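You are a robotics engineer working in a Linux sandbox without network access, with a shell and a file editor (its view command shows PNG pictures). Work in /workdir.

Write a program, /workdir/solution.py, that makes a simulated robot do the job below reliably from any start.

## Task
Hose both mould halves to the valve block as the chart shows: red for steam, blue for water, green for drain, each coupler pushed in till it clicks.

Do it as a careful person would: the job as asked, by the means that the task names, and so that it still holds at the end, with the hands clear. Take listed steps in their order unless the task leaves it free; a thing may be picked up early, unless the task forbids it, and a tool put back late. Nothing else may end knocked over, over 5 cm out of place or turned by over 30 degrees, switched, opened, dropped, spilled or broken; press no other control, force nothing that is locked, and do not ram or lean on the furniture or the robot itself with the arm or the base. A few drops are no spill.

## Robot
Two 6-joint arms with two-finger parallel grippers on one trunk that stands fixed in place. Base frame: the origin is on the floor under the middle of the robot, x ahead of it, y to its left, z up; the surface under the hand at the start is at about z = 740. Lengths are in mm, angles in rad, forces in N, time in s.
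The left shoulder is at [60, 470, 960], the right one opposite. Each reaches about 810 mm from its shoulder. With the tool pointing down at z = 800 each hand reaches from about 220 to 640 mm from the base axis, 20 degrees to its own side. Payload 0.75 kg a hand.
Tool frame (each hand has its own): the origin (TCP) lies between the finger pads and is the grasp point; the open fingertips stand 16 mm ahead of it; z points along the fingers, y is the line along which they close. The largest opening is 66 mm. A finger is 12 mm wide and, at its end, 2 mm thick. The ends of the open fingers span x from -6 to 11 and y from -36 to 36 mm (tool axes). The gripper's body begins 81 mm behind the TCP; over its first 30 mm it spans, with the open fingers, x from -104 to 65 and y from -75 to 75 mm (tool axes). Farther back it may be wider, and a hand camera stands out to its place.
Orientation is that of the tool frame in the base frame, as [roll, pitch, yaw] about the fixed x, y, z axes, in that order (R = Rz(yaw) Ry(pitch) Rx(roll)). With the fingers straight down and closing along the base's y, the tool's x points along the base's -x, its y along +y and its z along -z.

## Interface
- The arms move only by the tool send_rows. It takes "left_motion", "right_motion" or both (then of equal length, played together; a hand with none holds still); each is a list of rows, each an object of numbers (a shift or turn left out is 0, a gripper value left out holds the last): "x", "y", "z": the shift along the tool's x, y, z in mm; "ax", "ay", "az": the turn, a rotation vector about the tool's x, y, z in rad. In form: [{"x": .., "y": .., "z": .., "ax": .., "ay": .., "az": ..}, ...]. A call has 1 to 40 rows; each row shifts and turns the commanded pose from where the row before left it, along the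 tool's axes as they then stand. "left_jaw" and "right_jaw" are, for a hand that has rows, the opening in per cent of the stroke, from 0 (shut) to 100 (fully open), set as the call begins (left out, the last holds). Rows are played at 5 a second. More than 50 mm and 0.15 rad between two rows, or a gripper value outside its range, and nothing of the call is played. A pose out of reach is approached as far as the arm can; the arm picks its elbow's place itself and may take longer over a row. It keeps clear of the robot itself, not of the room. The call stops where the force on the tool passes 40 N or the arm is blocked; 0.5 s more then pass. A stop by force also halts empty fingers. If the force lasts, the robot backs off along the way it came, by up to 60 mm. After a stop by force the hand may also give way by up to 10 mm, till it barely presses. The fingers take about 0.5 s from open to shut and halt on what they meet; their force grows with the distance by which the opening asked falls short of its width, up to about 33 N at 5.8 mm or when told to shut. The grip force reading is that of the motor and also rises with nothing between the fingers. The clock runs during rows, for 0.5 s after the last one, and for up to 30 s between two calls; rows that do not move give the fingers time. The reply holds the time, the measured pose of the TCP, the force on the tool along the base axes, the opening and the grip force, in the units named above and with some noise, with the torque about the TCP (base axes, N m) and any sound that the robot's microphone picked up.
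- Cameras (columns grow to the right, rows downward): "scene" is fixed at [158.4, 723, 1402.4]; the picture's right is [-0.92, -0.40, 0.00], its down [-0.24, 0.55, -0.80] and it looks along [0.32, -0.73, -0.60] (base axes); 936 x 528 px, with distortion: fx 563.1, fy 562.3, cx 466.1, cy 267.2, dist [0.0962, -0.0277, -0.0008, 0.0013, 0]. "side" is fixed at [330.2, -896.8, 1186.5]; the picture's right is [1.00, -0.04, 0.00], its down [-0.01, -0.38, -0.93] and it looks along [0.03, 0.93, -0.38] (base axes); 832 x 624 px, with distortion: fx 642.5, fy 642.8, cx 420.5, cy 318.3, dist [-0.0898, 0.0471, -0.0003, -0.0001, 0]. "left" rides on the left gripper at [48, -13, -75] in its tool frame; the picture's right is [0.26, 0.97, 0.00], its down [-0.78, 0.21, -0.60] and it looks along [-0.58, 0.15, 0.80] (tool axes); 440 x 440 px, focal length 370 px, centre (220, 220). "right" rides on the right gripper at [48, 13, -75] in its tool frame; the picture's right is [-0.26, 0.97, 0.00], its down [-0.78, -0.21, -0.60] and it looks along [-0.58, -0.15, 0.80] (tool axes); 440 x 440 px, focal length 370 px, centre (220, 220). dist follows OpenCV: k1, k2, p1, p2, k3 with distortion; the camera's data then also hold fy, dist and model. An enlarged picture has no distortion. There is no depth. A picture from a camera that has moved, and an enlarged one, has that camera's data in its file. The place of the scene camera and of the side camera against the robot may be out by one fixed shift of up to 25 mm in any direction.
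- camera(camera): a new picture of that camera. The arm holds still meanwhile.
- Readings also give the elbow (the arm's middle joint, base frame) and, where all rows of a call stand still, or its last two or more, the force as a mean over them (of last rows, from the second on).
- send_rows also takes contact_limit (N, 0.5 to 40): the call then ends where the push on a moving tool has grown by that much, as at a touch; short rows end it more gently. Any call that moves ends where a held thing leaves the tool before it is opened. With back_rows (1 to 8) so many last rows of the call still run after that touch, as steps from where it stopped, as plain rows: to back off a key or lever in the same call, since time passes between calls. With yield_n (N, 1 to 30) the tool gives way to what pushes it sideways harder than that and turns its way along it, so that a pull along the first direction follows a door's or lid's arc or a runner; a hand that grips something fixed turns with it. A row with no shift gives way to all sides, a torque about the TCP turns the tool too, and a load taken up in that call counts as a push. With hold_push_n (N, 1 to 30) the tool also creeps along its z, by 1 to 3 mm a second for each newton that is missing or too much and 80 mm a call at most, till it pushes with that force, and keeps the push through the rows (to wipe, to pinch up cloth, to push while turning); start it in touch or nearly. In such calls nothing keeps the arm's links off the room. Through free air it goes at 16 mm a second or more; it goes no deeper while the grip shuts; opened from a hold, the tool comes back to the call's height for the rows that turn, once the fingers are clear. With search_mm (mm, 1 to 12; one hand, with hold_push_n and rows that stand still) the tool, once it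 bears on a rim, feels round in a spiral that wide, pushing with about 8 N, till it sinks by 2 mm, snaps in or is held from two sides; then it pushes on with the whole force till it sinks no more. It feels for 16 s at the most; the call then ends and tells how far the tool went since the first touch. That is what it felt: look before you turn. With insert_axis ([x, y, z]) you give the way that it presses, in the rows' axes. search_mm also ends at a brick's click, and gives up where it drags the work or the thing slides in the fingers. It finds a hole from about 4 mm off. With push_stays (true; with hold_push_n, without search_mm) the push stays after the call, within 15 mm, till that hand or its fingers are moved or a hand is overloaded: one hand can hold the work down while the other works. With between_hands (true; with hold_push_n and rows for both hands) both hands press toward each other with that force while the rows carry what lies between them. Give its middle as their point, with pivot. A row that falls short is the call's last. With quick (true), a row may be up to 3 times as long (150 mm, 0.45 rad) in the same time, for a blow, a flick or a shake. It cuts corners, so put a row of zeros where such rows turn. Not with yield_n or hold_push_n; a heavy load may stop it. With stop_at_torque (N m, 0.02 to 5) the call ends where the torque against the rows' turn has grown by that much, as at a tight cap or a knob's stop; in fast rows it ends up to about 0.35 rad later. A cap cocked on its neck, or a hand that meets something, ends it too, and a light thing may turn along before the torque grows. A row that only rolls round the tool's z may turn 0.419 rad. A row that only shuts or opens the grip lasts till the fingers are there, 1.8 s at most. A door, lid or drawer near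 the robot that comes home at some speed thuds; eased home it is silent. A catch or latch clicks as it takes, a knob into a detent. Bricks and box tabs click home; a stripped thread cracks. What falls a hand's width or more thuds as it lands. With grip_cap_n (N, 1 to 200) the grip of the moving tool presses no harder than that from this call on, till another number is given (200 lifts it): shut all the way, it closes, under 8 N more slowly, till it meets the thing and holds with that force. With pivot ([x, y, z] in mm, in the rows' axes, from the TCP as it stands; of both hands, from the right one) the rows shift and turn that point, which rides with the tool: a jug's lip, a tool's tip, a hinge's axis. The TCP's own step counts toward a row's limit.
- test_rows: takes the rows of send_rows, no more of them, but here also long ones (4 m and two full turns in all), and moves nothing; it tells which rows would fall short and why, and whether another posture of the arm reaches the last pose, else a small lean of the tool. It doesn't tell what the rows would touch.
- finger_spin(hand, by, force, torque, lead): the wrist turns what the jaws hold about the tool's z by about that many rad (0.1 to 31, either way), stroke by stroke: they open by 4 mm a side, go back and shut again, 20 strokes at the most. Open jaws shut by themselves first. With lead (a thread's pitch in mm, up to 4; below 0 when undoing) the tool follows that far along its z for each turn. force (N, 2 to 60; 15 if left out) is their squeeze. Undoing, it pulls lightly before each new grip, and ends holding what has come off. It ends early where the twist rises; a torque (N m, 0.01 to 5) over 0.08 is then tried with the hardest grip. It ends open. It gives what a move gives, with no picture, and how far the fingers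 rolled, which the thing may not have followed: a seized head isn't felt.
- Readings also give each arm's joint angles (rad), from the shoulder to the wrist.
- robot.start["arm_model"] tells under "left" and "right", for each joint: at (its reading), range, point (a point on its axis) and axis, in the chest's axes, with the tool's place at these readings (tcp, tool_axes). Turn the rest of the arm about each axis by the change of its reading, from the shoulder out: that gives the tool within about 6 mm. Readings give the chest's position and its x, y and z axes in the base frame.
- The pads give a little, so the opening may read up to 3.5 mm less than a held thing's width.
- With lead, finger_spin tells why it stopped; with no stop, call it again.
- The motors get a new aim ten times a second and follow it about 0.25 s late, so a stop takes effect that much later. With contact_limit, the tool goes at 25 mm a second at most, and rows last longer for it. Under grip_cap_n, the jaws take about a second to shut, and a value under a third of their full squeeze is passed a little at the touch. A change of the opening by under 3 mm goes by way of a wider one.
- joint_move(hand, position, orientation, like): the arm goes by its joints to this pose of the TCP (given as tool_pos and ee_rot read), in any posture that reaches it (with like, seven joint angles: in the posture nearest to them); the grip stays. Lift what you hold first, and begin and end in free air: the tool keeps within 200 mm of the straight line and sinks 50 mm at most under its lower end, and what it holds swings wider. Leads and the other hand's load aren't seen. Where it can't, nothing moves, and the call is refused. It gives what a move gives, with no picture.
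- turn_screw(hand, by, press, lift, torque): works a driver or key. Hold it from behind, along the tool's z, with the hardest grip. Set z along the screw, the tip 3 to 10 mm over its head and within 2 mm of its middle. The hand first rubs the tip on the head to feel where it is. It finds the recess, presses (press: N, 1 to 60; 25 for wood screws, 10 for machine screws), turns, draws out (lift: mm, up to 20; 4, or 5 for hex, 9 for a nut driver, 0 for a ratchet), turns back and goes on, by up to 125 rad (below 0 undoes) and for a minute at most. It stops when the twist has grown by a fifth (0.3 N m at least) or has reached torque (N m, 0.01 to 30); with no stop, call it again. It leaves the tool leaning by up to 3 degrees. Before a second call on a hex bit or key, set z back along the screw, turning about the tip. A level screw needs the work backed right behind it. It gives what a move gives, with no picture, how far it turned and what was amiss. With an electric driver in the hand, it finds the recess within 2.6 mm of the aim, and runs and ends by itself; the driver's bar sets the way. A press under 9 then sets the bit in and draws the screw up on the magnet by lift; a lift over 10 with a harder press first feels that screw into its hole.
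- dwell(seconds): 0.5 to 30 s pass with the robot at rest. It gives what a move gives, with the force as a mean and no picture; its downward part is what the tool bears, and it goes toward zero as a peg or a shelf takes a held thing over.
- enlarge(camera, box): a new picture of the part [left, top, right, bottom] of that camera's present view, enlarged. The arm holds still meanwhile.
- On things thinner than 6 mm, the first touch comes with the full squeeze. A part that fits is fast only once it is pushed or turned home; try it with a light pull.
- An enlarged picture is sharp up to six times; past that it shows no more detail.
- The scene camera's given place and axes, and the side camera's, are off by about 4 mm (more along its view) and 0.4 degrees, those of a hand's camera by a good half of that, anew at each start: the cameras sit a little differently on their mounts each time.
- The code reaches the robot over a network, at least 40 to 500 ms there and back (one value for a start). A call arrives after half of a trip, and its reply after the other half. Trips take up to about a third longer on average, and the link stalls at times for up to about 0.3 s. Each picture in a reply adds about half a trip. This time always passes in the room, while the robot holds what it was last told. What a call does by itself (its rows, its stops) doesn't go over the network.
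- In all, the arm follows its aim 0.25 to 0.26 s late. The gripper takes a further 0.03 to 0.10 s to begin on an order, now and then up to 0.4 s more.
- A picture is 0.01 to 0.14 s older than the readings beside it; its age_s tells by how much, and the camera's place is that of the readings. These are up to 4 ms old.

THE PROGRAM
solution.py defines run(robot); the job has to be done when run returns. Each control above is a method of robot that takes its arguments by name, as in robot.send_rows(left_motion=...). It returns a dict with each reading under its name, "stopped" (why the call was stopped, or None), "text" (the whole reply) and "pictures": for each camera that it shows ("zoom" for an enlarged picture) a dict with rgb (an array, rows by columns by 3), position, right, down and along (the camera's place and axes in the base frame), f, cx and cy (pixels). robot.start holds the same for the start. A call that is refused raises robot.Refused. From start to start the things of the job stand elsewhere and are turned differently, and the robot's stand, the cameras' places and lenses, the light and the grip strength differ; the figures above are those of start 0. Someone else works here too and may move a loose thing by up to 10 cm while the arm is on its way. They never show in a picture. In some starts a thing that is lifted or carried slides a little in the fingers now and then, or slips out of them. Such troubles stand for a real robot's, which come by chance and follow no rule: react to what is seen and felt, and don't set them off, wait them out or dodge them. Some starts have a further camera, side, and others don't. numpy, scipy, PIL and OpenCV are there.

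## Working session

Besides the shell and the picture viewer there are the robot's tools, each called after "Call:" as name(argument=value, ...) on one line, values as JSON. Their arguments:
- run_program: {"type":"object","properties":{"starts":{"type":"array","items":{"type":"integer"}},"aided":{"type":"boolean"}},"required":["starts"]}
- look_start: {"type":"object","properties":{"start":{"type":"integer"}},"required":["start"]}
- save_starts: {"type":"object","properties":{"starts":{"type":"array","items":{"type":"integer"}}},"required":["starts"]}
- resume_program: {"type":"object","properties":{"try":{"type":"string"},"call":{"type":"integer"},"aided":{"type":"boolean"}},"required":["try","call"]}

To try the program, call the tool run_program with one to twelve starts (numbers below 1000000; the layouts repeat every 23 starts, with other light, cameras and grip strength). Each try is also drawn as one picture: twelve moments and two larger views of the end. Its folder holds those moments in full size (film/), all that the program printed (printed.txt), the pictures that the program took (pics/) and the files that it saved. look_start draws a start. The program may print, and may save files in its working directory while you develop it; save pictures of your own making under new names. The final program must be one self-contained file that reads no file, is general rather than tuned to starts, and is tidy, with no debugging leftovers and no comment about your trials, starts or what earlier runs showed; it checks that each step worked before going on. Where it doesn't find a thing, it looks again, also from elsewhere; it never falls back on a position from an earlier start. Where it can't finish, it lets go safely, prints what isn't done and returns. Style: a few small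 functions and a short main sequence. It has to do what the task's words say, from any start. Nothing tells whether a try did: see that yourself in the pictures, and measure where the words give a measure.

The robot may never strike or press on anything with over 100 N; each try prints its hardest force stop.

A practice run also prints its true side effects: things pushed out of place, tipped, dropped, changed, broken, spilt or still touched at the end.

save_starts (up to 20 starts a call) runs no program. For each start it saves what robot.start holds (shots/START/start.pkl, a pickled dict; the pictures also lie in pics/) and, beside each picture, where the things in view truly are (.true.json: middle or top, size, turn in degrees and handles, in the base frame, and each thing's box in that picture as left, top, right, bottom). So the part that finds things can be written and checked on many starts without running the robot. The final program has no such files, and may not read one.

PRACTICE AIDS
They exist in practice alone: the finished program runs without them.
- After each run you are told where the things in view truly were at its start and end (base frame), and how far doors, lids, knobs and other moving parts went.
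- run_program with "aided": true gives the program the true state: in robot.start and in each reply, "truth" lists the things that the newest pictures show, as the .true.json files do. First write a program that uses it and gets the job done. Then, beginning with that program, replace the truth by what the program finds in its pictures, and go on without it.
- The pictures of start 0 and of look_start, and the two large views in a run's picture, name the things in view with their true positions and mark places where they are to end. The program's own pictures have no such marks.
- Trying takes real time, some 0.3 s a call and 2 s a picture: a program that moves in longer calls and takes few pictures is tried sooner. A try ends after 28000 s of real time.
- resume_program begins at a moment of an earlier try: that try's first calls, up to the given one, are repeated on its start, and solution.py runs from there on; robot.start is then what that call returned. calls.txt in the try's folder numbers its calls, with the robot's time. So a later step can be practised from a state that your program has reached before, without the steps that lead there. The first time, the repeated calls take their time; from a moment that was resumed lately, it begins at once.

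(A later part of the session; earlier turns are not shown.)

View /workdir/w/s1.jpg

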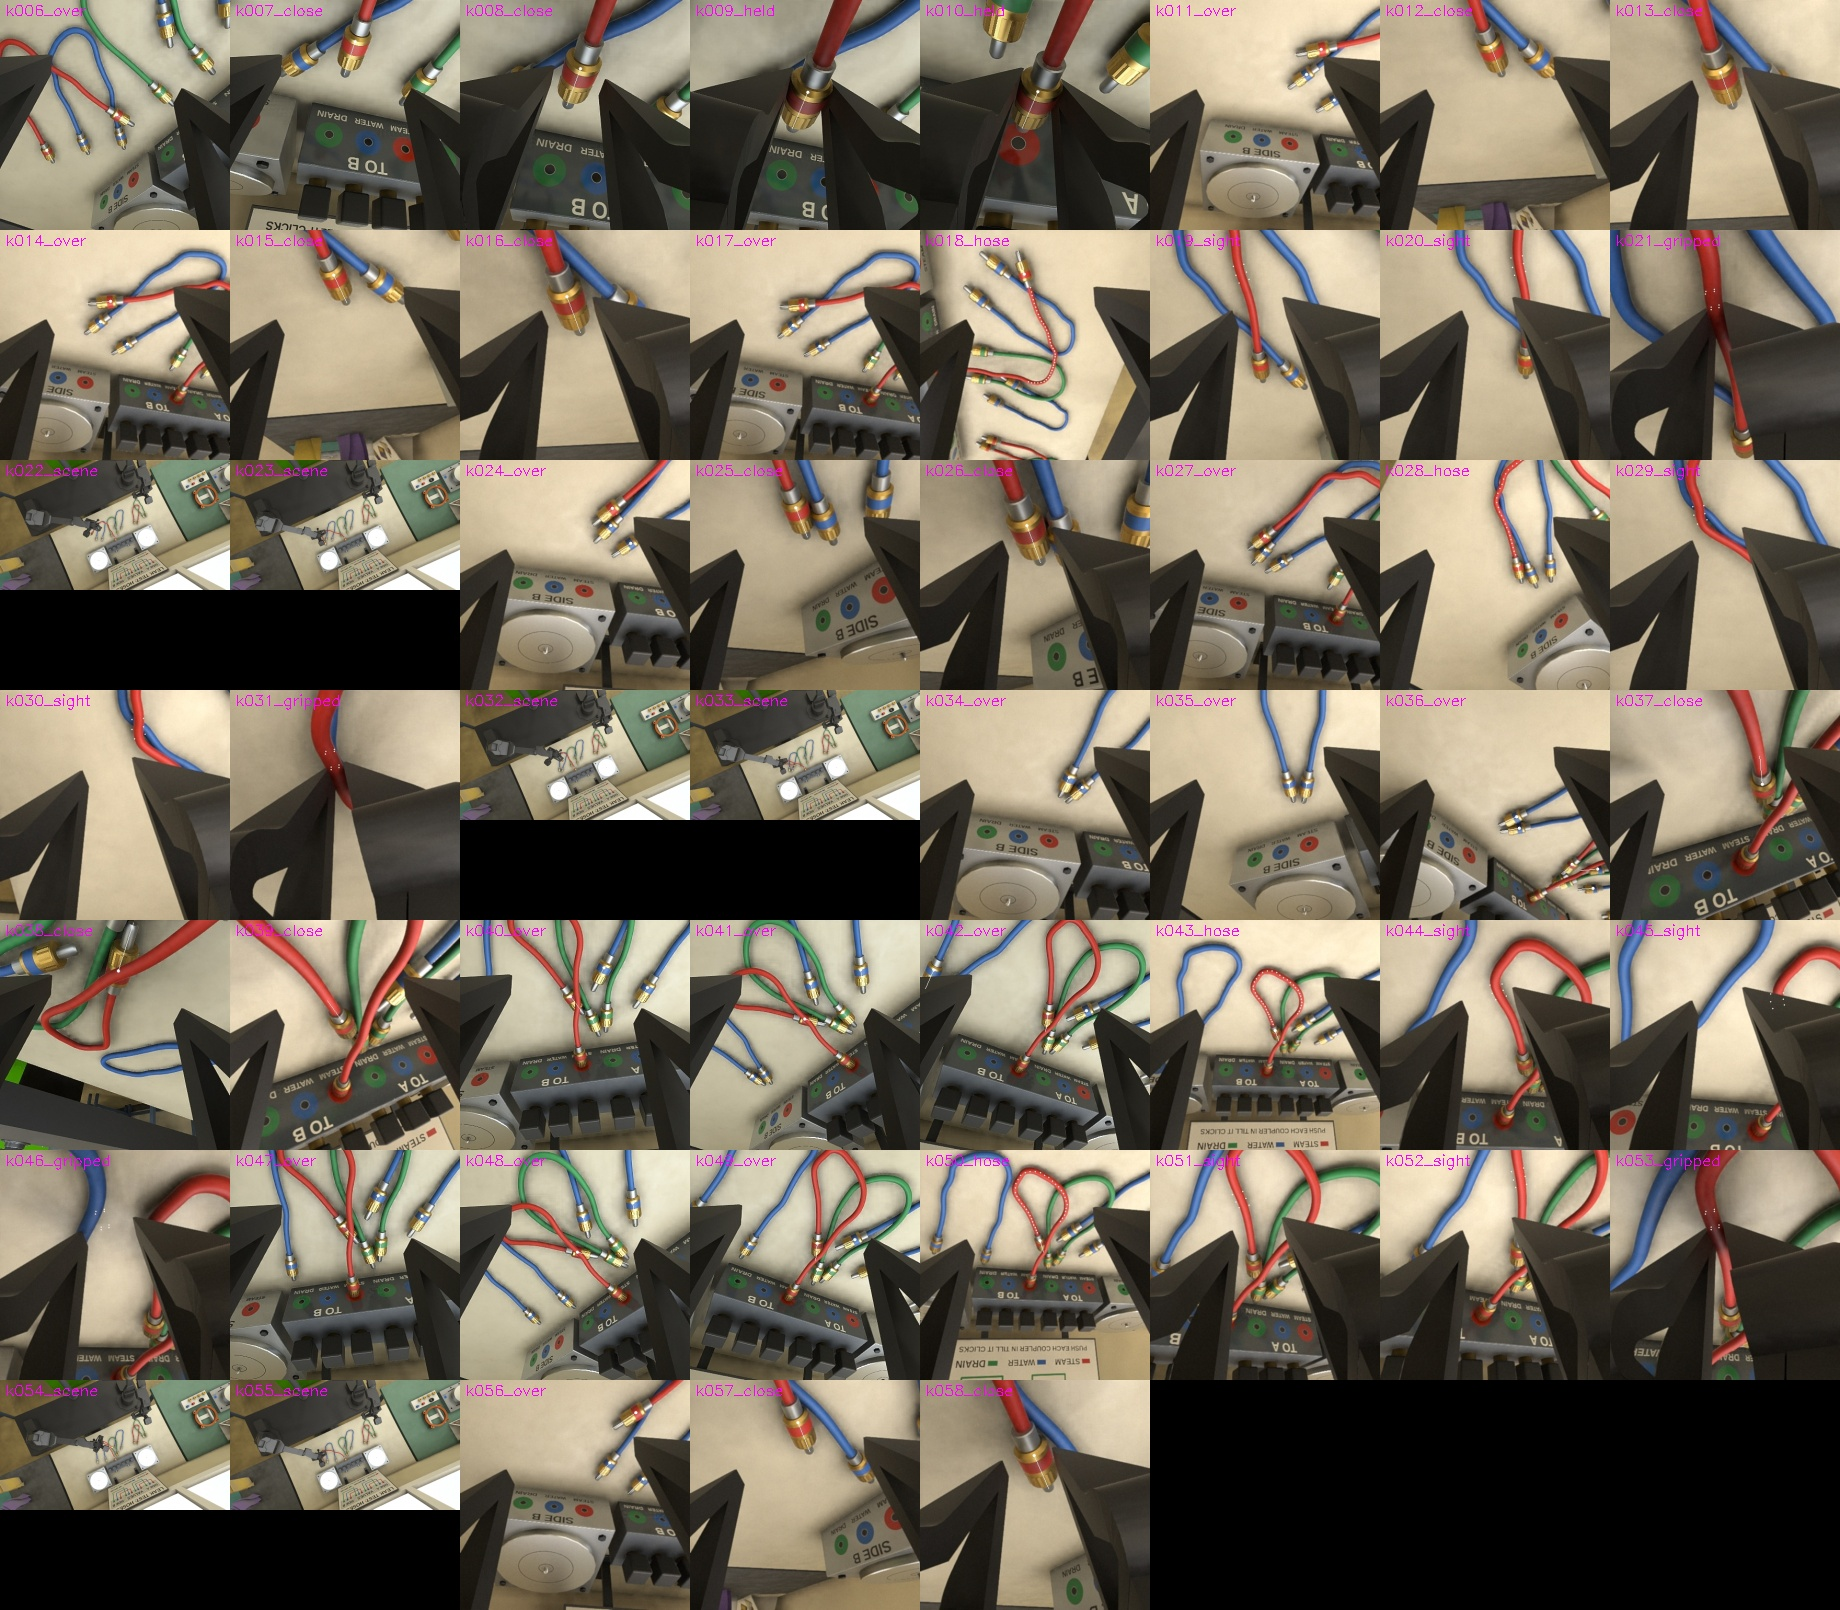

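```bash
cd /workdir && cat build.sh && wc -l src/* && cat src/a_core.py
```

```text
#!/bin/bash
cd /workdir
if [ "$1" = final ]; then cat src/a_core.py src/b_bench.py src/c_skills.py src/d_main.py | grep -v '#D$' > solution.py
else cat src/debug.py src/a_core.py src/b_bench.py src/c_skills.py src/d_main.py > solution.py; fi
python3 -m py_compile solution.py && wc -l solution.py
  493 src/a_core.py
  108 src/b_bench.py
  655 src/c_skills.py
  128 src/d_main.py
   27 src/debug.py
   25 src/x_exp.py
 1436 total
"""Hose both mould halves to the valve block, colour to colour, each coupler pushed in till it clicks.

The row of ports serves as a calibration target for both arms and their cameras. All poses are
4 x 4 matrices in the true base frame; lengths are in mm, angles in rad, forces in N.
"""
from collections import namedtuple
from contextlib import suppress

import cv2
import numpy as np
from scipy import ndimage
from scipy.optimize import least_squares
from scipy.spatial.transform import Rotation

UP = np.array([0., 0., 1.])
TABLE = 740.
AXIS_Z = TABLE + 9.5                 # height of a lying coupler's axis
HOSE_Z = TABLE + 5.
PORT_Z = TABLE + 40.
OWN, PLAIN, RED, BLUE, GREEN, BRASS, UNSEEN = range(-1, 6)
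COLOUR_NAMES = {RED: 'red', BLUE: 'blue', GREEN: 'green'}
HUES = np.array([[0, 0, 0], [.82, -.41, -.41], [-.62, -.15, .77], [-.68, .73, -.05], [.56, .23, -.79]])

# The twelve ports from left to right: mould A, valves to A, valves to B, mould B.
PORT_ALONG = np.array([310, 260, 210, 118, 72, 26, -26, -72, -118, -210, -260, -310.])
PORT_COLOUR = np.array([RED, BLUE, GREEN] * 4)
PORT_BLOCK = np.array([0] * 3 + [1] * 6 + [2] * 3)
GROUP_NAMES = ('mould A', 'valve to A', 'valve to B', 'mould B')
DISC_RADIUS = 15.5
HOSE_ORDER = ((6, 9), (7, 10), (8, 11), (2, 5), (1, 4), (0, 3))    # the two ports of each hose, inner ones first

# A coupler is measured along its axis from the middle of its colour band.
TIP = 35.5
NIPPLE = 15.
TAIL = 22.
HOSE_LENGTH = 385.
PACE = 7.                            # between the points of a traced hose

STIFFNESS = np.array([100., 350., 390., 50., 140., 10.])   # of the joints, N m / rad
REACH = 585.                         # from shoulder to wrist, with the elbow still bent
WRIST = 200.                         # from wrist to TCP

PAD = np.array([0., 0., 8.])         # middle of the grip, in the hand's frame
CHANCE = np.random.default_rng(0)
STILL = [{'x': 0.}]                  # a row that does not move

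Part = namedtuple('Part', 'colour at axis quality')


class Trouble(Exception):
    """A step did not work and has to be begun anew."""


# ---------------------------------------------------------------- geometry

def unit(v):
    return v / np.linalg.norm(v, axis=-1, keepdims=True)


def norm(v):
    return np.linalg.norm(v, axis=-1)


def direction(yaw, tilt=0.):
    return np.stack([np.cos(yaw) * np.cos(tilt), np.sin(yaw) * np.cos(tilt), np.sin(tilt) + 0 * yaw], -1)


def bearing(v):
    return np.arctan2(v[..., 1], v[..., 0])


def wrapped(angle):
    return (angle + np.pi) % (2 * np.pi) - np.pi


def across(axis):
    """The level direction to the left of an axis, and the one above it."""
    left = unit(np.cross(UP, axis))
    return left, np.cross(axis, left)


def grid(*ranges):
    return np.stack(np.meshgrid(*ranges, indexing='ij'), -1).reshape(-1, len(ranges))


def pose(position, axes):
    T = np.eye(4)
    T[:3, :3], T[:3, 3] = axes, position
    return T


def mapped(T, points):
    """Points given in a pose's own frame."""
    return points @ T[:3, :3].T + T[:3, 3]


def shifted(T, by):
    return pose(T[:3, 3] + by, T[:3, :3])


def backed(T, by):
    """The hand drawn back along its fingers."""
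    return shifted(T, -by * T[:3, 2])


def turn(rotvec):
    return Rotation.from_rotvec(rotvec).as_matrix()


def difference(T, start):
    """Shift and rotation vector that lead from one pose to another."""
    spin = Rotation.from_matrix(T[..., :3, :3] @ np.swapaxes(start[..., :3, :3], -1, -2))
    return np.concatenate([T[..., :3, 3] - start[..., :3, 3], spin.as_rotvec()], -1)


def hand_axes(axis, pitch=0., roll=0.):
    """Fingers down astride an axis and looking along it, then leaning back and to the right."""
    left, up = across(axis)
    return turn(roll * axis) @ turn(-pitch * left) @ np.column_stack([-axis, left, -up])


# ---------------------------------------------------------------- pictures

class View:
    """A hand picture with its pixels sorted by colour."""

    def __init__(self, arm, picture):
        self.arm, self.q = arm, arm.q
        self.f, self.centre = picture['f'], np.array([picture['cx'], picture['cy']]) - .5
        self.rgb = picture['rgb']  #D
        self.image = cv2.GaussianBlur(picture['rgb'].astype(np.float32), (0, 0), .9) / np.float32(arm.white)
        lifted = self.image + .04
        a, b = np.log(lifted[..., 0] / lifted[..., 1]), np.log(lifted[..., 2] / lifted[..., 1])
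        self.label = np.select(
            [lifted.max(2) < .17, (a > .33) & (b > .05 - .5 * a) & (b > -.3), (b > .25) & (a < -.1),
             (a < -.25) & (b < .05), (b < -.3) & (a > -.05)], [PLAIN, RED, BLUE, GREEN, BRASS], PLAIN).astype(np.uint8)
        self.place()

    def place(self):
        T = self.arm.camera_pose(self.q)
        self.eye, self.axes = T[:3, 3], T[:3, :3]

    def pixel(self, points):
        seen = (points - self.eye) @ self.axes
        return seen[..., :2] / np.maximum(seen[..., 2:], 1) * self.f + self.centre

    def ray(self, pixels):
        flat = (pixels - self.centre) / self.f
        return unit(np.concatenate([flat, np.ones_like(flat[..., :1])], -1) @ self.axes.T)

    def on_level(self, pixels, z):
        ray = self.ray(pixels)
        return self.eye + ray * (z - self.eye[2]) / np.minimum(ray[..., 2:], -1e-3)

    def colours(self, pixels):
        return ndimage.map_coordinates(self.label, [pixels[..., 1], pixels[..., 0]], order=0, cval=UNSEEN)

    def paint(self, path, radius, label):
        """Sort the pixels of a rod anew."""
        for start, end in zip(path, path[1:]):
            ends = self.pixel(np.array([start, end])).astype(int).tolist()
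            cv2.line(self.label, *ends, label, int(2 * radius * self.f / norm(end - self.eye)) + 1)

    def edges(self, pixels, normals, inner, outer, reach):
        """Where the colour turns from inner to outer along each normal, and whether it does."""
        steps = np.linspace(-reach, reach, 2 * int(max(8, 2 * reach)) + 1)
        lines = pixels[:, None] + steps[:, None] * normals[:, None]
        hue = unit(HUES[inner] - HUES[outer])
        where = [lines[..., 1], lines[..., 0]]
        profile = sum(hue[:, k, None] * ndimage.map_coordinates(self.image[..., k], where, order=1) for k in range(3))
        slope = -np.gradient(profile, steps, axis=1)
        peak, top = slope.argmax(1), slope.max(1)
        weight = np.maximum(slope - .6 * top[:, None], 0) * (abs(steps - steps[peak, None]) < 3)
        found = pixels + normals * (weight @ steps / (weight.sum(1) + 1e-9))[:, None]
        inside = ((found > 4) & (found < len(self.label) - 4)).all(1)
        good = (top > .008) & (peak > 0) & (peak < len(steps) - 1) & inside
        return found, good & (self.colours(found - 3 * normals) == inner) & (self.colours(found + 3 * normals) == outer)


def surface(at, axis, eye, along, around, radius):
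    """Points and normals on round parts; `around` runs from -1 to 1 over the side that the eye sees."""
    at, axis = at[..., None, :], axis[..., None, :]
    left, up = across(axis)
    x, y = ((eye - at) * up).sum(-1), ((eye - at) * left).sum(-1)
    angle = np.arctan2(y, x) + around * np.arccos(np.minimum(radius / np.hypot(x, y), .9))
    normal = np.cos(angle)[..., None] * up + np.sin(angle)[..., None] * left
    return at + along[:, None] * axis + radius[:, None] * normal, normal


# Outline points of a coupler: along, around, radius, outward way along the axis (0 on the flanks),
# inner and outer colour.
COUPLER_OUTLINE = np.array(
    [(s, t, 9.5, way, inner, outer) for t in np.linspace(-.8, .8, 17)
     for s, way, inner, outer in ((-4.5, -1, OWN, BRASS), (4.5, 1, OWN, BRASS), (19., 1, BRASS, PLAIN))]
    + [(s, t, 9.5, 0, OWN, PLAIN) for t in (-1, 1) for s in np.linspace(-3, 3, 5)]
    + [(s, t, 9.5, 0, BRASS, PLAIN) for t in (-1, 1) for s in np.linspace(9.5, 17, 6)]
    + [(s, t, 9.35, 0, BRASS, PLAIN) for t in (-1, 1) for s in (-6.5, -5.5, 5.5, 6.8)]).T

# What a coupler looks like: along, around, radius, colour, weight (below 0 where it must not show).
COUPLER_PATTERN = np.array(
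    [(s, t, 9.4, colour, weight) for t in np.linspace(-.66, .66, 5) for s, colour, weight in
     ((-2, OWN, .033), (2, OWN, .033), (-6.5, BRASS, .02), (7.5, BRASS, .028), (12, BRASS, .028), (16.5, BRASS, .028))]
    + [(s, t, 5., OWN, .025) for t in (-.4, 0, .4) for s in (-28, -35)]
    + [(s, t, 14., colour, -.04) for t in (-1, 1) for s, colour in ((-2, OWN), (2, OWN), (7, BRASS), (15, BRASS))]
    + [(24, t, 8., BRASS, -.03) for t in (-.7, 0, .7)]).T


def coupler_outline(colour, at, axis, eye):
    along, around, radius, way, inner, outer = COUPLER_OUTLINE
    points, normal = surface(at, axis, eye, along, around, radius)
    rim = way[:, None] != 0
    return (points, np.where(rim, np.cross(axis, normal), axis), np.where(rim, way[:, None] * axis, normal),
            np.where(inner == OWN, colour, inner).astype(int), outer.astype(int))


def disc_outline(colour, at, axis, eye):
    left, up = across(axis)
    angle = np.linspace(0, 2 * np.pi, 72, endpoint=False)[:, None]
    normal = np.cos(angle) * up + np.sin(angle) * left
    return at + DISC_RADIUS * normal, np.cross(axis, normal), normal, np.full(72, colour), np.zeros(72, int)


def fit(view, outline, part, depth_spread, tilt_spread, yaw_spread=.4, reaches=(4, 2.5, 1)):
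    """Move a part till its outline lies on the picture's edges; quality is the share that does."""
    ray = unit(part.at - view.eye)
    basis = np.array([*across(ray), ray])
    scale = view.f / norm(part.at - view.eye)
    angles = np.array([np.arctan2(part.axis[1], part.axis[0]), np.arcsin(part.axis[2])])
    prior = (.1 / np.array([10, 10, depth_spread, yaw_spread, tilt_spread])) ** 2

    def model(x):
        return outline(part.colour, part.at + x[:3] @ basis, direction(*angles + x[3:]), view.eye)

    def misfit(x):
        return ((view.pixel(model(x)[0]) - found) * normals).sum(1)[good] / scale

    x = np.zeros(5)
    for reach in reaches:
        points, tangent, outward, inner, outer = model(x)
        pixels = view.pixel(points)
        normals = unit(view.pixel(points + .1 * tangent) - pixels)[:, ::-1] * [1, -1]
        normals *= np.sign(((view.pixel(points + .1 * outward) - pixels) * normals).sum(1))[:, None]
        found, good = view.edges(pixels, normals, inner, outer, max(2.5, reach * scale))
        if good.sum() < 10:
            return part._replace(quality=0.)
        error = misfit(x)
        slope = np.array([misfit(x + 1e-4 * e) - error for e in np.eye(5)]).T / 1e-4
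        step = np.zeros(5)
        for width in np.array([8, 4, 2, 1, 1, 1]) * (.1 * reach + .05):
            weight = 1 / (1 + ((error + slope @ step) / width) ** 2)
            step = -np.linalg.solve(slope.T * weight @ slope + np.diag(prior), slope.T * weight @ error + prior * x)
        x = x + step
    quality = (abs(misfit(x)) < max(.3, .8 / scale)).sum() / len(good)
    view.__dict__.setdefault('fits', []).append((view.pixel(model(x)[0]), found, good, misfit(x)))  #D
    return Part(part.colour, part.at + x[:3] @ basis, direction(*angles + x[3:]), quality)


def likeness(view, at, axis):
    """How much each pose looks like a red, a blue and a green coupler; what other hoses hide counts a little."""
    along, around, radius, wanted, weight = COUPLER_PATTERN
    seen = view.colours(view.pixel(surface(at, axis, view.eye, along, around, radius)[0]))
    return np.stack([(seen == np.where(wanted == OWN, colour, wanted)) @ weight
                     + ~np.isin(seen, (PLAIN, BRASS, colour)) @ np.maximum(.4 * weight, 0)
                     for colour in COLOUR_NAMES], -1)


def find_discs(view):
    """Ports: colour discs round a dark hole."""
    for colour in COLOUR_NAMES:
        contours, tree = cv2.findContours(np.uint8(view.label == colour), cv2.RETR_CCOMP, cv2.CHAIN_APPROX_NONE)
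        for hole, (_, _, _, parent) in zip(contours, tree[0] if contours else []):
            if parent < 0 or len(hole) < 8 or not .04 < cv2.contourArea(hole) / cv2.contourArea(contours[parent]) < .3:
                continue
            ray = view.ray(hole[:, 0].mean(0))
            depth = view.f * DISC_RADIUS / cv2.minEnclosingCircle(contours[parent])[1]
            guess = Part(colour, view.eye + ray * depth / (ray @ view.axes[:, 2]), direction(0), 0)
            disc = fit(view, disc_outline, guess, 30, .1, .2)
            if disc.quality > .8 and abs(disc.at[2] - PORT_Z) < 60:
                yield disc


def likeliest(view, colour, at, axes):
    """The middle of those poses that look most like a coupler of this colour."""
    scores = likeness(view, at, axes)[:, colour - RED]
    weight = np.maximum(scores - scores.max() + .06, 0)
    return Part(colour, weight @ at / weight.sum(), unit(weight @ axes), scores.max())


def find_couplers(view, level=AXIS_Z):
    """Couplers at about this height: a colour band between brass, the longer piece towards the nipple."""
    pixels = np.dstack(np.indices(view.label.shape)[::-1])
    pixel_size = norm(view.on_level(pixels, level) - view.eye) / view.f
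    near = [cv2.distanceTransform(np.uint8(~np.isin(view.label, colours)), cv2.DIST_L2, 3) * pixel_size < 8
            for colours in (BRASS, list(COLOUR_NAMES))]
    spots = view.on_level(pixels[near[0] & near[1] & (pixel_size < 1.6)], level)[:, :2]
    spots = 3 * np.unique((spots / 3).round(), axis=0)
    yaws = np.tile(np.arange(0, 2 * np.pi, np.pi / 12), len(spots))
    at = np.repeat(np.column_stack([spots, np.full(len(spots), level)]), 24, 0)
    scores, found = likeness(view, at, direction(yaws)), []
    nudges = grid(np.arange(-3, 4), np.arange(-3, 4), [0], np.arange(-.3, .31, .075))
    while len(scores) and scores.max() > .42:
        best, colour = np.unravel_index(scores.argmax(), scores.shape)
        guess = likeliest(view, colour + RED, at[best] + nudges[:, :3], direction(yaws[best] + nudges[:, 3]))
        part = fit(view, coupler_outline, guess, 10, .15)
        if part.quality < .5:
            part = fit(view, coupler_outline, guess, .03, .002, .02, (2, 1))
        score = max(guess.quality, likeness(view, part.at, part.axis)[colour])
        view.__dict__.setdefault('notes', []).append((guess, scores.max(), part, score))  #D
        if score > max(.58, .9 - part.quality):
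            found.append(part)
        scores[norm(at + 5 * direction(yaws) - guess.at - 5 * guess.axis) < 16] = 0
    return found


def trace(view, part):
    """The first two thirds of the hose behind a coupler, followed under other hoses too."""
    inside = cv2.distanceTransform(np.uint8(view.label == part.colour), cv2.DIST_L2, 3)
    start = view.on_level(view.pixel(part.at - TAIL * part.axis), HOSE_Z)
    paths = (start + np.outer((-4, 0, 4), across(part.axis)[0]))[:, None]
    yaws, scores = np.full(3, bearing(-part.axis)), np.zeros(3)
    for _ in range(int(.67 * HOSE_LENGTH / PACE)):
        parent, bend = np.repeat(np.arange(len(paths)), 9), np.tile(np.linspace(-.4, .4, 9), len(paths))
        yaws = yaws[parent] + bend
        ends = paths[parent, -1] + PACE * direction(yaws)
        pixels = view.pixel(ends)
        middle = np.minimum(ndimage.map_coordinates(inside, pixels.T[::-1], order=1) / 5, 1)
        scores = scores[parent] + middle - .7 * (view.colours(pixels) == PLAIN) - 3 * bend ** 2
        best = np.argsort(-scores)
        best = best[np.sort(np.unique((np.c_[ends, 14 * yaws][best] / 2).round(), axis=0, return_index=True)[1])[:300]]
        paths, yaws, scores = np.concatenate([paths[parent], ends[:, None]], 1)[best], yaws[best], scores[best]
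    lost = np.convolve(np.isin(view.colours(view.pixel(paths[0])), (PLAIN, UNSEEN)), np.ones(3))[2:] == 3
    return paths[0][:np.r_[lost, True].argmax()]


def clutter(view, part, T, half_width):
    """Share of the fingers' room in which other hoses or couplers show."""
    points = mapped(T, grid(np.linspace(-9, 13, 5), np.linspace(-half_width, half_width, 9), (16, 4, -8, -20)))
    seen = view.colours(view.pixel(points))
    own = abs(unit(np.cross(points - view.eye, part.axis)) @ (part.at - view.eye)) < 12
    return ((seen != PLAIN) & ~(own & np.isin(seen, (part.colour, BRASS)))).mean()


# ---------------------------------------------------------------- arms

class Arm:
    """One arm: `q` are its joint readings, `aim` what it was told, `errors` its calibration."""

    def __init__(self, robot, side):
        self.robot, self.side = robot, side
        self.sign = 1 if side == 'left' else -1
        model = robot.start['arm_model'][side]
        self.used = [j for j, (low, high) in enumerate(model['range']) if high > low]
        self.rest = np.array(model['at'])[self.used]
        chest = np.array(robot.start['chest position']).round()
        points = np.array(model['point'])[self.used] + chest
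        self.shoulder = points[1]
        self.screws = []
        for axis, point in zip(unit(np.array(model['axis'])[self.used]), points):
            spin = np.cross(np.eye(3), axis)
            self.screws.append(np.block([[spin, -spin @ point[:, None]], [np.zeros(4)]]))
        self.home = pose(model['tcp'] + chest, Rotation.from_matrix(np.transpose(model['tool_axes'])).as_matrix())
        self.errors = np.zeros(12)       # joint offsets, then shift and turn of the camera on its mount
        self.note(robot.start)
        self.aim = self.q
        picture = robot.start['pictures'][side]
        self.mount = np.linalg.inv(self.forward(self.q)) @ self.picture_pose(picture)
        near = picture['rgb'][:140].reshape(-1, 3).astype(float)
        self.white = np.median(near[near.sum(1) >= np.median(near.sum(1))], 0)
        self.way = np.zeros(6)           # which way each joint last went
        self.drag = np.full(6, .008)     # how far it trails its aim from friction
        self.sag = np.zeros(6)           # and from everything else
        self.held = None                 # the coupler in the fingers, in the hand's frame
        self.parked = False
        self.popped = False              # whether a coupler was heard to leave its port

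    @staticmethod
    def picture_pose(picture):
        axes = np.transpose([picture['right'], picture['down'], picture['along']])
        return pose(picture['position'], Rotation.from_matrix(axes).as_matrix())

    def forward(self, q):
        T = self.home
        for j in reversed(range(6)):
            angle, screw = (q - self.rest)[..., j, None, None], self.screws[j]
            T = (np.eye(4) + np.sin(angle) * screw + (1 - np.cos(angle)) * (screw @ screw)) @ T
        return T

    def jacobian(self, q):
        return difference(self.forward(q + 1e-5 * np.eye(6)), self.forward(q)).T / 1e-5

    def inverse(self, T, q):
        for _ in range(40):
            step = np.linalg.solve(self.jacobian(q), difference(T, self.forward(q)))
            q = q + step / max(1, abs(step).max() / .3)
            if abs(step).max() < 1e-5:
                break
        return q

    def stretch(self, T):
        return norm(T[:3, 3] - WRIST * T[:3, 2] - self.shoulder)

    def twist(self, T):
        """Roughly the last joint's angle."""
        return wrapped(bearing(-T[:3, 0]) - bearing(T[:3, 3] - WRIST * T[:3, 2] - self.shoulder))

    def joints_for(self, T):
        """The readings at which the hand truly has this pose, or comes nearest to it."""
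        out = T[:3, 3] - WRIST * T[:3, 2] - self.shoulder
        T = shifted(T, unit(out) * min(0, REACH + 12 - norm(out)))
        q = self.inverse(T, np.r_[-bearing(out), self.rest[1:5], self.twist(T)]) - self.errors[:6]
        q[5] = np.clip(wrapped(q[5]), -3, 3)
        return q

    @property
    def hand(self):
        return self.forward(self.q + self.errors[:6])

    def camera_pose(self, q, errors=None):
        errors = self.errors if errors is None else errors
        return self.forward(q + errors[:6]) @ self.mount @ pose(errors[6:9], turn(errors[9:]))

    def note(self, reply):
        axes = Rotation.from_euler('xyz', reply[self.side + '_ee_rot']).as_matrix()
        read = pose(reply[self.side + '_tool_pos'], axes)
        self.q = self.inverse(read, np.array(reply[self.side + '_joint angles'])[self.used])
        self.width, self.force = reply[self.side + '_width'], np.array(reply[self.side + '_force'])

    def look(self):
        picture = self.robot.camera(camera=self.side)['pictures'][self.side]
        self.q = self.inverse(self.picture_pose(picture) @ np.linalg.inv(self.mount), self.q)
        return View(self, picture)

    def rows_to(self, goal, step):
        """Rows that turn all joints evenly to these angles, which become the aim."""
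        def steps(count):
            path = self.forward(np.linspace(self.aim, goal, count + 1))
            return difference(np.linalg.inv(path[:-1]) @ path[1:], np.eye(4))

        fine = 30 * steps(30)
        rows = steps(int(max(norm(fine[:, :3]).max() / step, norm(fine[:, 3:]).max() / .14)) + 1)
        self.aim = goal
        return [dict(zip(('x', 'y', 'z', 'ax', 'ay', 'az'), row.tolist())) for row in rows]

    def send(self, rows, jaw=None):
        """Plays the rows; returns the reply's text, and why they were not played out, if so."""
        options = {} if jaw is None else {self.side + '_jaw': min(100., jaw / .66)}
        self.parked = False
        for first in range(0, len(rows), 40):
            reply = self.robot.send_rows(**{self.side + '_motion': rows[first:first + 40]}, **options)
            self.note(reply)
            log_reply(self, reply)  #D
            self.popped |= 'pop' in reply['text']
            stop = reply['stopped'] or 'out of reach' in reply['text'] and 'out of reach'
            if stop:
                break
        if stop:
            self.drop_aim()
        return reply['text'], stop

    def drop_aim(self):
        """The robot has given up its aim and holds the pose that it has."""
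        log('RESYNC')  #D
        self.aim, self.sag = self.q, np.zeros(6)

    def move(self, *poses, step=45., jaw=None, before=0, after=0, touching=False):
        """Through these poses, aiming ahead by as much as the joints trail; returns how far the hand is short."""
        rows, goal, way = STILL * before, self.q, self.way
        for T in poses:
            start, goal = goal, self.joints_for(T)
            self.way = np.where(abs(goal - start) > .001, np.sign(goal - start), self.way)
            rows += self.rows_to(goal + self.sag + self.way * self.drag, step)
        _, stop = self.send(rows + STILL * after, jaw)
        log_move(self, poses[-1], start, goal, way)  #D
        if self.held and self.width < 12:
            self.held = None
            raise Trouble('the coupler slipped out of the fingers')
        if stop:
            raise Trouble('a move was stopped')
        if norm((self.forward(self.aim) - self.forward(self.q))[:3, 3]) > 48 and norm(self.force) < 12:
            self.drop_aim()
        elif not touching:
            reversed_ = (self.way == -way) * (abs(goal - start) > .03)
            self.drag = np.clip(self.drag + .1 * (goal - self.q) * self.way * reversed_, .002, .02)
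            self.sag = np.clip(self.aim - self.q - self.way * self.drag, -.045, .045)
        return norm((self.forward(goal) - self.forward(self.q))[:3, 3])

    def pull(self, *poses, **options):
        """Move what is held, but do not force a hose that holds the hand back."""
        if self.move(*poses, **options) > 20 or norm(self.force) > 22.5 or self.force[2] < -16:
            raise Trouble('the hose is caught')

    def grip(self, jaw):
        self.send(STILL * 2, jaw)
```

```bash
cd /workdir && cat src/b_bench.py src/d_main.py src/debug.py
```

```text
# ---------------------------------------------------------------- the row of ports

def port_name(port):
    return '%s at %s' % (COLOUR_NAMES[PORT_COLOUR[port]], GROUP_NAMES[port // 3])


def port_places(layout):
    """Middles and inward axes of the ports; layout is the row's x, y, yaw and each mould's departure from it."""
    x, y, yaw = (layout[:3] + np.array([layout[3:6], [0, 0, 0], layout[6:9]]))[PORT_BLOCK].T
    middle = np.array([260., 0, -260])[PORT_BLOCK]
    left = np.column_stack([-np.sin(yaw), np.cos(yaw), 0 * yaw])
    places = (np.column_stack([x, y, np.full(12, PORT_Z)]) + middle[:, None] * direction(layout[2] + np.pi / 2)
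              + (PORT_ALONG - middle)[:, None] * left)
    return places, np.cross(left, UP)


class Row:
    """The ports as seen so far; fitting them to all sightings also calibrates the arms."""

    ARM_SPREAD = np.r_[np.radians([1.5, .4, .6, 3.5, 2, 2.5]), 3, 3, 4, np.radians([.3, .3, .3])]
    LAYOUT_SPREAD = np.array([100, 100, .3, 2, 2, .01, 2, 2, .01])

    def __init__(self, arms):
        self.arms, self.sightings, self.layout = arms, [], None
        self.plugged, self.seats = set(), {}

    def add(self, view):
        for disc in find_discs(view):
            self.sightings.append((view.arm, view.q, disc.colour, (disc.at - view.eye) @ view.axes))

    def seen_at(self):
        return np.array([mapped(arm.camera_pose(q), seen) for arm, q, _, seen in self.sightings])

    def match(self, layout, points):
        colours = np.array([s[2] for s in self.sightings])
        gaps = norm(points[:, None] - port_places(layout)[0]) + 1e3 * (colours[:, None] != PORT_COLOUR)
        return gaps.argmin(1), gaps.min(1)

    def first_guess(self):
        points = self.seen_at()
        guesses = grid([np.median(points[:, 0])], range(-400, 400, 10), (-.3, -.15, 0, .15, .3), *[[0]] * 6)
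        return min(guesses, key=lambda g: np.minimum(self.match(g, points)[1], 100).sum())

    def solve(self, tolerance):
        ports, gaps = self.match(self.layout, self.seen_at())
        owner = np.array([self.arms.index(s[0]) for s in self.sightings])
        q, seen = np.array([s[1] for s in self.sightings]), np.array([s[3] for s in self.sightings])
        spread = np.r_[self.ARM_SPREAD, self.ARM_SPREAD, self.LAYOUT_SPREAD]
        expected = np.r_[np.zeros(24), self.layout[:3], np.zeros(6)]

        def misfit(x):
            places, errors = port_places(x[24:])[0], []
            for k, arm in enumerate(self.arms):
                use = (owner == k) & (gaps < tolerance)
                cameras = arm.camera_pose(q[use], x[12 * k:12 * k + 12])
                model = np.einsum('nk,nkj->nj', places[ports[use]] - cameras[:, :3, 3], cameras[:, :3, :3])
                ratio = seen[use, 2:] / model[:, 2:]
                aside = (model * ratio - seen[use])[:, :2] / (.15 + .001 * seen[use, 2:])
                errors += [aside.ravel(), (ratio.ravel() - 1) / .015]
            errors = np.concatenate(errors)
            return np.r_[errors / (1 + (errors * 4 / tolerance) ** 2) ** .25, (x - expected) / spread]

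        x = np.r_[self.arms[0].errors, self.arms[1].errors, self.layout]
        x = least_squares(misfit, x, x_scale=spread, max_nfev=20, xtol=1e-4).x
        self.arms[0].errors, self.arms[1].errors, self.layout = x[:12], x[12:24], x[24:]
        self.places, self.axes = port_places(self.layout)

    def refit(self):
        """Returns which ports have been seen where the fit has them."""
        if len(self.sightings) < 6:
            return set()
        if self.layout is None:
            self.layout = self.first_guess()
            self.solve(100)
        self.solve(30)
        self.solve(8)
        ports, gaps = self.match(self.layout, self.seen_at())
        return set(ports[gaps < 12])

    def local(self, points):
        """Coordinates into the face, to the left of the row's middle, and above the floor."""
        return (points - [*self.layout[:2], 0]) @ turn(self.layout[2] * UP)

    def place(self, into, left):
        return turn(self.layout[2] * UP) @ [into, left, AXIS_Z] + [*self.layout[:2], 0]

    def coupler(self, port):
        """The coupler that is home in this port."""
        return Part(PORT_COLOUR[port], self.places[port] - (TIP - NIPPLE) * self.axes[port], self.axes[port], 1)

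    def intrusion(self, points):
        """How deep any of these points is in the moulds or the valve block."""
        into, left, z = self.local(points).T
        top = TABLE + np.where(abs(left) < 150, 113, 93)
        return max(0, np.minimum.reduce([into + 2, 353 - abs(left), top - z]).max())

    def cramped(self, point):
        """Whether fingers that go down here would come too near the face or a plugged coupler."""
        into, left, _ = self.local(point)
        beside_coupler = any(abs(left - PORT_ALONG[port]) < 32 for port in self.plugged)
        return into > -45 and abs(left) < 385 or into > -62 and beside_coupler

    def outside(self, port):
        """A place along the row beyond all plugged hoses, on this port's side."""
        side = np.sign(PORT_ALONG[port])
        return side * (max([260, *side * PORT_ALONG[list(self.plugged)]]) + 115)


# ---------------------------------------------------------------- the job

def connect_end(row, hose, job, parts, whim):
    """Take a free coupler to its port, or to a place from where that can be done."""
    other = row.local(max((part.at for part in parts), key=lambda at: norm(at - job.part.at)))[1]
    job, view = hover(row, job)
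    arm, left = job.arm, PORT_ALONG[job.port]
    try:
        take(row, job, view, whim)
        draw_out(arm)
        if job.direct:
            seat(row, arm, job.port)
            row.plugged.add(job.port)
            hose.open.remove(job.port)
            hose.spot, hose.failures, hose.picks = row.place(-120, np.clip(other, left - 320, left + 320)), 0, 2
            log('DONE', job.port)  #D
        else:
            put_down(row, arm, hose, left + 45 * np.sign(left), 500)
            hose.failures, hose.picks = hose.failures + 1, 2
    except Trouble:
        import sys; log('TROUBLE', sys.exc_info()[1])  #D
        hose.spot = (hose.spot + arm.hand[:3, 3]) / 2 * [1, 1, 0] + AXIS_Z * UP
        if arm.held:
            put_down(row, arm, hose, row.outside(job.port), 40)
        raise
    finally:
        let_go(arm)


def advance(row, hoses, hose):
    """The next step with this hose: lay it out if it lies badly, else connect an end."""
    def whim():
        return CHANCE.uniform(0, .06 * hose.failures)

    untouched, hose.untouched = hose.untouched, False
    found = look_for(row, hoses, hose)
    parts = [part for part, _ in found]
    hose.spot = np.mean([part.at for part in parts], 0)
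    job = plan(row, [(part, port, cost + 10 * whim()) for part, port, cost in choose_ports(row, hose, found)])
    ready = hose.picks > 0 and not crossed(parts) and not row.cramped(job.part.at + GRIP_ALONG * job.part.axis)
    log('STATE', hose.picks, job.direct, [mess for _, mess in found], row.local(job.part.at), ready, hose.layings)  #D
    if not ready and hose.layings < 2:
        grip = choose_hose_grip(row, hose, parts)
        if grip.cost > 1.2 and untouched:      # another hose lies over it and goes first
            hoses.sort(key=lambda other: other is hose)
            log('POSTPONED')  #D
            return
        if grip.cost < 3:
            hose.layings, hose.picks = hose.layings + 1, 0
            hose.picks = int(lay_out(row, hose, grip))
            return
    hose.layings, hose.picks = 0, hose.picks - 1
    connect_end(row, hose, job, parts, whim)


def inspect(row, hoses):
    """Look at the plugged ports again, note how far each coupler stands out and reopen the bare ones."""
    row.seats = {}
    for group in np.arange(12).reshape(4, 3).tolist():
        point = row.places[group[1]] - 20 * row.axes[group[1]]
        arm = row.arms[int(point[1] < 0)]
        heading = direction(.5 * bearing(point - arm.shoulder))
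        view = look_at(row, arm, point, (hand_axes(heading, pitch) for pitch in (.1, .3, .5)), 220)
        for port in sorted(row.plugged.intersection(group)):
            if not bare(view, row.places[port]):
                row.seats[port] = standing_out(row, view, port)
                continue
            log('BARE', port)  #D
            hose = next(hose for hose in hoses if port in hose.ports)
            row.plugged.remove(port)
            hose.open, hose.spot, hose.picks = sorted(hose.open + [port]), row.place(-60, PORT_ALONG[port]), 1
        keep(view, 'check', [row.seats[port].part for port in group if port in row.seats])  #D
    for arm in row.arms:
        arm.popped = False


def make_sure(row, hoses):
    """Push home the couplers that stand out, and look again."""
    inspect(row, hoses)
    for tolerance in (1.5, LOOSE_SEAT):
        proud = [port for port, seat in row.seats.items() if seat.out > tolerance]
        for port in proud:
            log('AGAIN', port)  #D
            with suppress(Trouble):
                push_again(row, port, row.seats[port].part)
        if proud:
            inspect(row, hoses)


def connect_all(row):
    hoses = find_hoses(row, survey(row))
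    for _ in range(70):
        hose = None
        try:
            if len(row.plugged) == 12 or any(arm.popped for arm in row.arms):
                make_sure(row, hoses)
            waiting = [hose for hose in hoses if hose.open and hose.failures < 12]
            if not waiting:
                return
            hose = min(waiting, key=lambda hose: hose.failures // 6)
            advance(row, hoses, hose)
        except (Trouble, ValueError) as trouble:
            log('FAILED', hose and hose.open, trouble)  #D
            if hose:
                hose.failures += 1
                print('%s: %s.' % (hose.name, trouble))


def report(row):
    for port in range(12):
        if port not in row.plugged:
            print('Not done: %s is not connected.' % port_name(port))
        elif port in row.seats and row.seats[port].out > LOOSE_SEAT:
            print('Not done: %s is not fully home.' % port_name(port))


def run(robot):
    row = Row([Arm(robot, 'left'), Arm(robot, 'right')])
    try:
        connect_all(row)
    except (Trouble, robot.Refused) as trouble:
        print('Stopped early: %s.' % trouble)
    for arm in row.arms:
        with suppress(Trouble, robot.Refused):
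            park([arm])
    report(row)
import numpy as np, cv2, time, json
np.set_printoptions(precision=2, suppress=True, linewidth=250)
_log = open('log.txt', 'w'); _moves = open('moves.jsonl', 'w'); _n = [0]
def _s(x):
    if isinstance(x, tuple) and hasattr(x, 'quality'): return '<%s %s %s q%.2f>' % (' RBG'[x.colour], np.round(x.at, 1), np.round(x.axis, 2).tolist(), x.quality)
    if isinstance(x, list): return '[' + ', '.join(map(_s, x)) + ']'
    if isinstance(x, float): return '%.2f' % x
    return str(x)
def log(*a): print(*map(_s, a), file=_log, flush=True)
def log_reply(arm, r):
    known = ('t:', 'left_', 'right_', 'chest', 'left joints', 'right joints', 'stops so')
    arm.last = r
    log(arm.side[0], 't', r['t'], 'at', arm.hand[:3, 3].round(1), 'lag', ((arm.aim - arm.q) * 1e3).round().astype(int), 'F', np.array(r[arm.side + '_force']), 'w', arm.width, *[l for l in r['text'].split('\n') if not l.startswith(known)])
def log_move(arm, T, start, goal, way):
    d = difference(arm.hand, T)
    log('   off', d[:3].round(1), np.degrees(d[3:]).round(1))
    print(json.dumps(dict(side=arm.side, t=arm.last['t'], held=bool(arm.held), stopped=bool(arm.last['stopped']), **{k: np.round(v, 5).tolist() for k, v in dict(start=start, goal=goal, q=arm.q, aim=arm.aim, way0=way, way=arm.way, drag=arm.drag, sag=arm.sag, off=d).items()})), file=_moves, flush=True)
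def keep(view, tag, parts=(), path=()):
    im = np.ascontiguousarray(view.rgb[:, :, ::-1])
    for p in parts:
        if p is None: continue
        a0, a1 = view.pixel(np.array([p.at, p.at + 35.5 * p.axis])).astype(int).tolist()
        cv2.line(im, a0, a1, (255, 255, 255), 1); cv2.circle(im, a0, 3, (255, 255, 255), -1)
    for q in path: cv2.circle(im, view.pixel(q).round().astype(int).tolist(), 1, (255, 255, 255), -1)
    _n[0] += 1; cv2.imwrite('k%03d_%s.jpg' % (_n[0], tag), im); log('PIC', _n[0], tag)
def snap(arm):
    _n[0] += 1; cv2.imwrite('k%03d_scene.jpg' % _n[0], np.ascontiguousarray(arm.robot.camera(camera='scene')['pictures']['scene']['rgb'][:, :, ::-1])); log('PIC', _n[0], 'scene')
```

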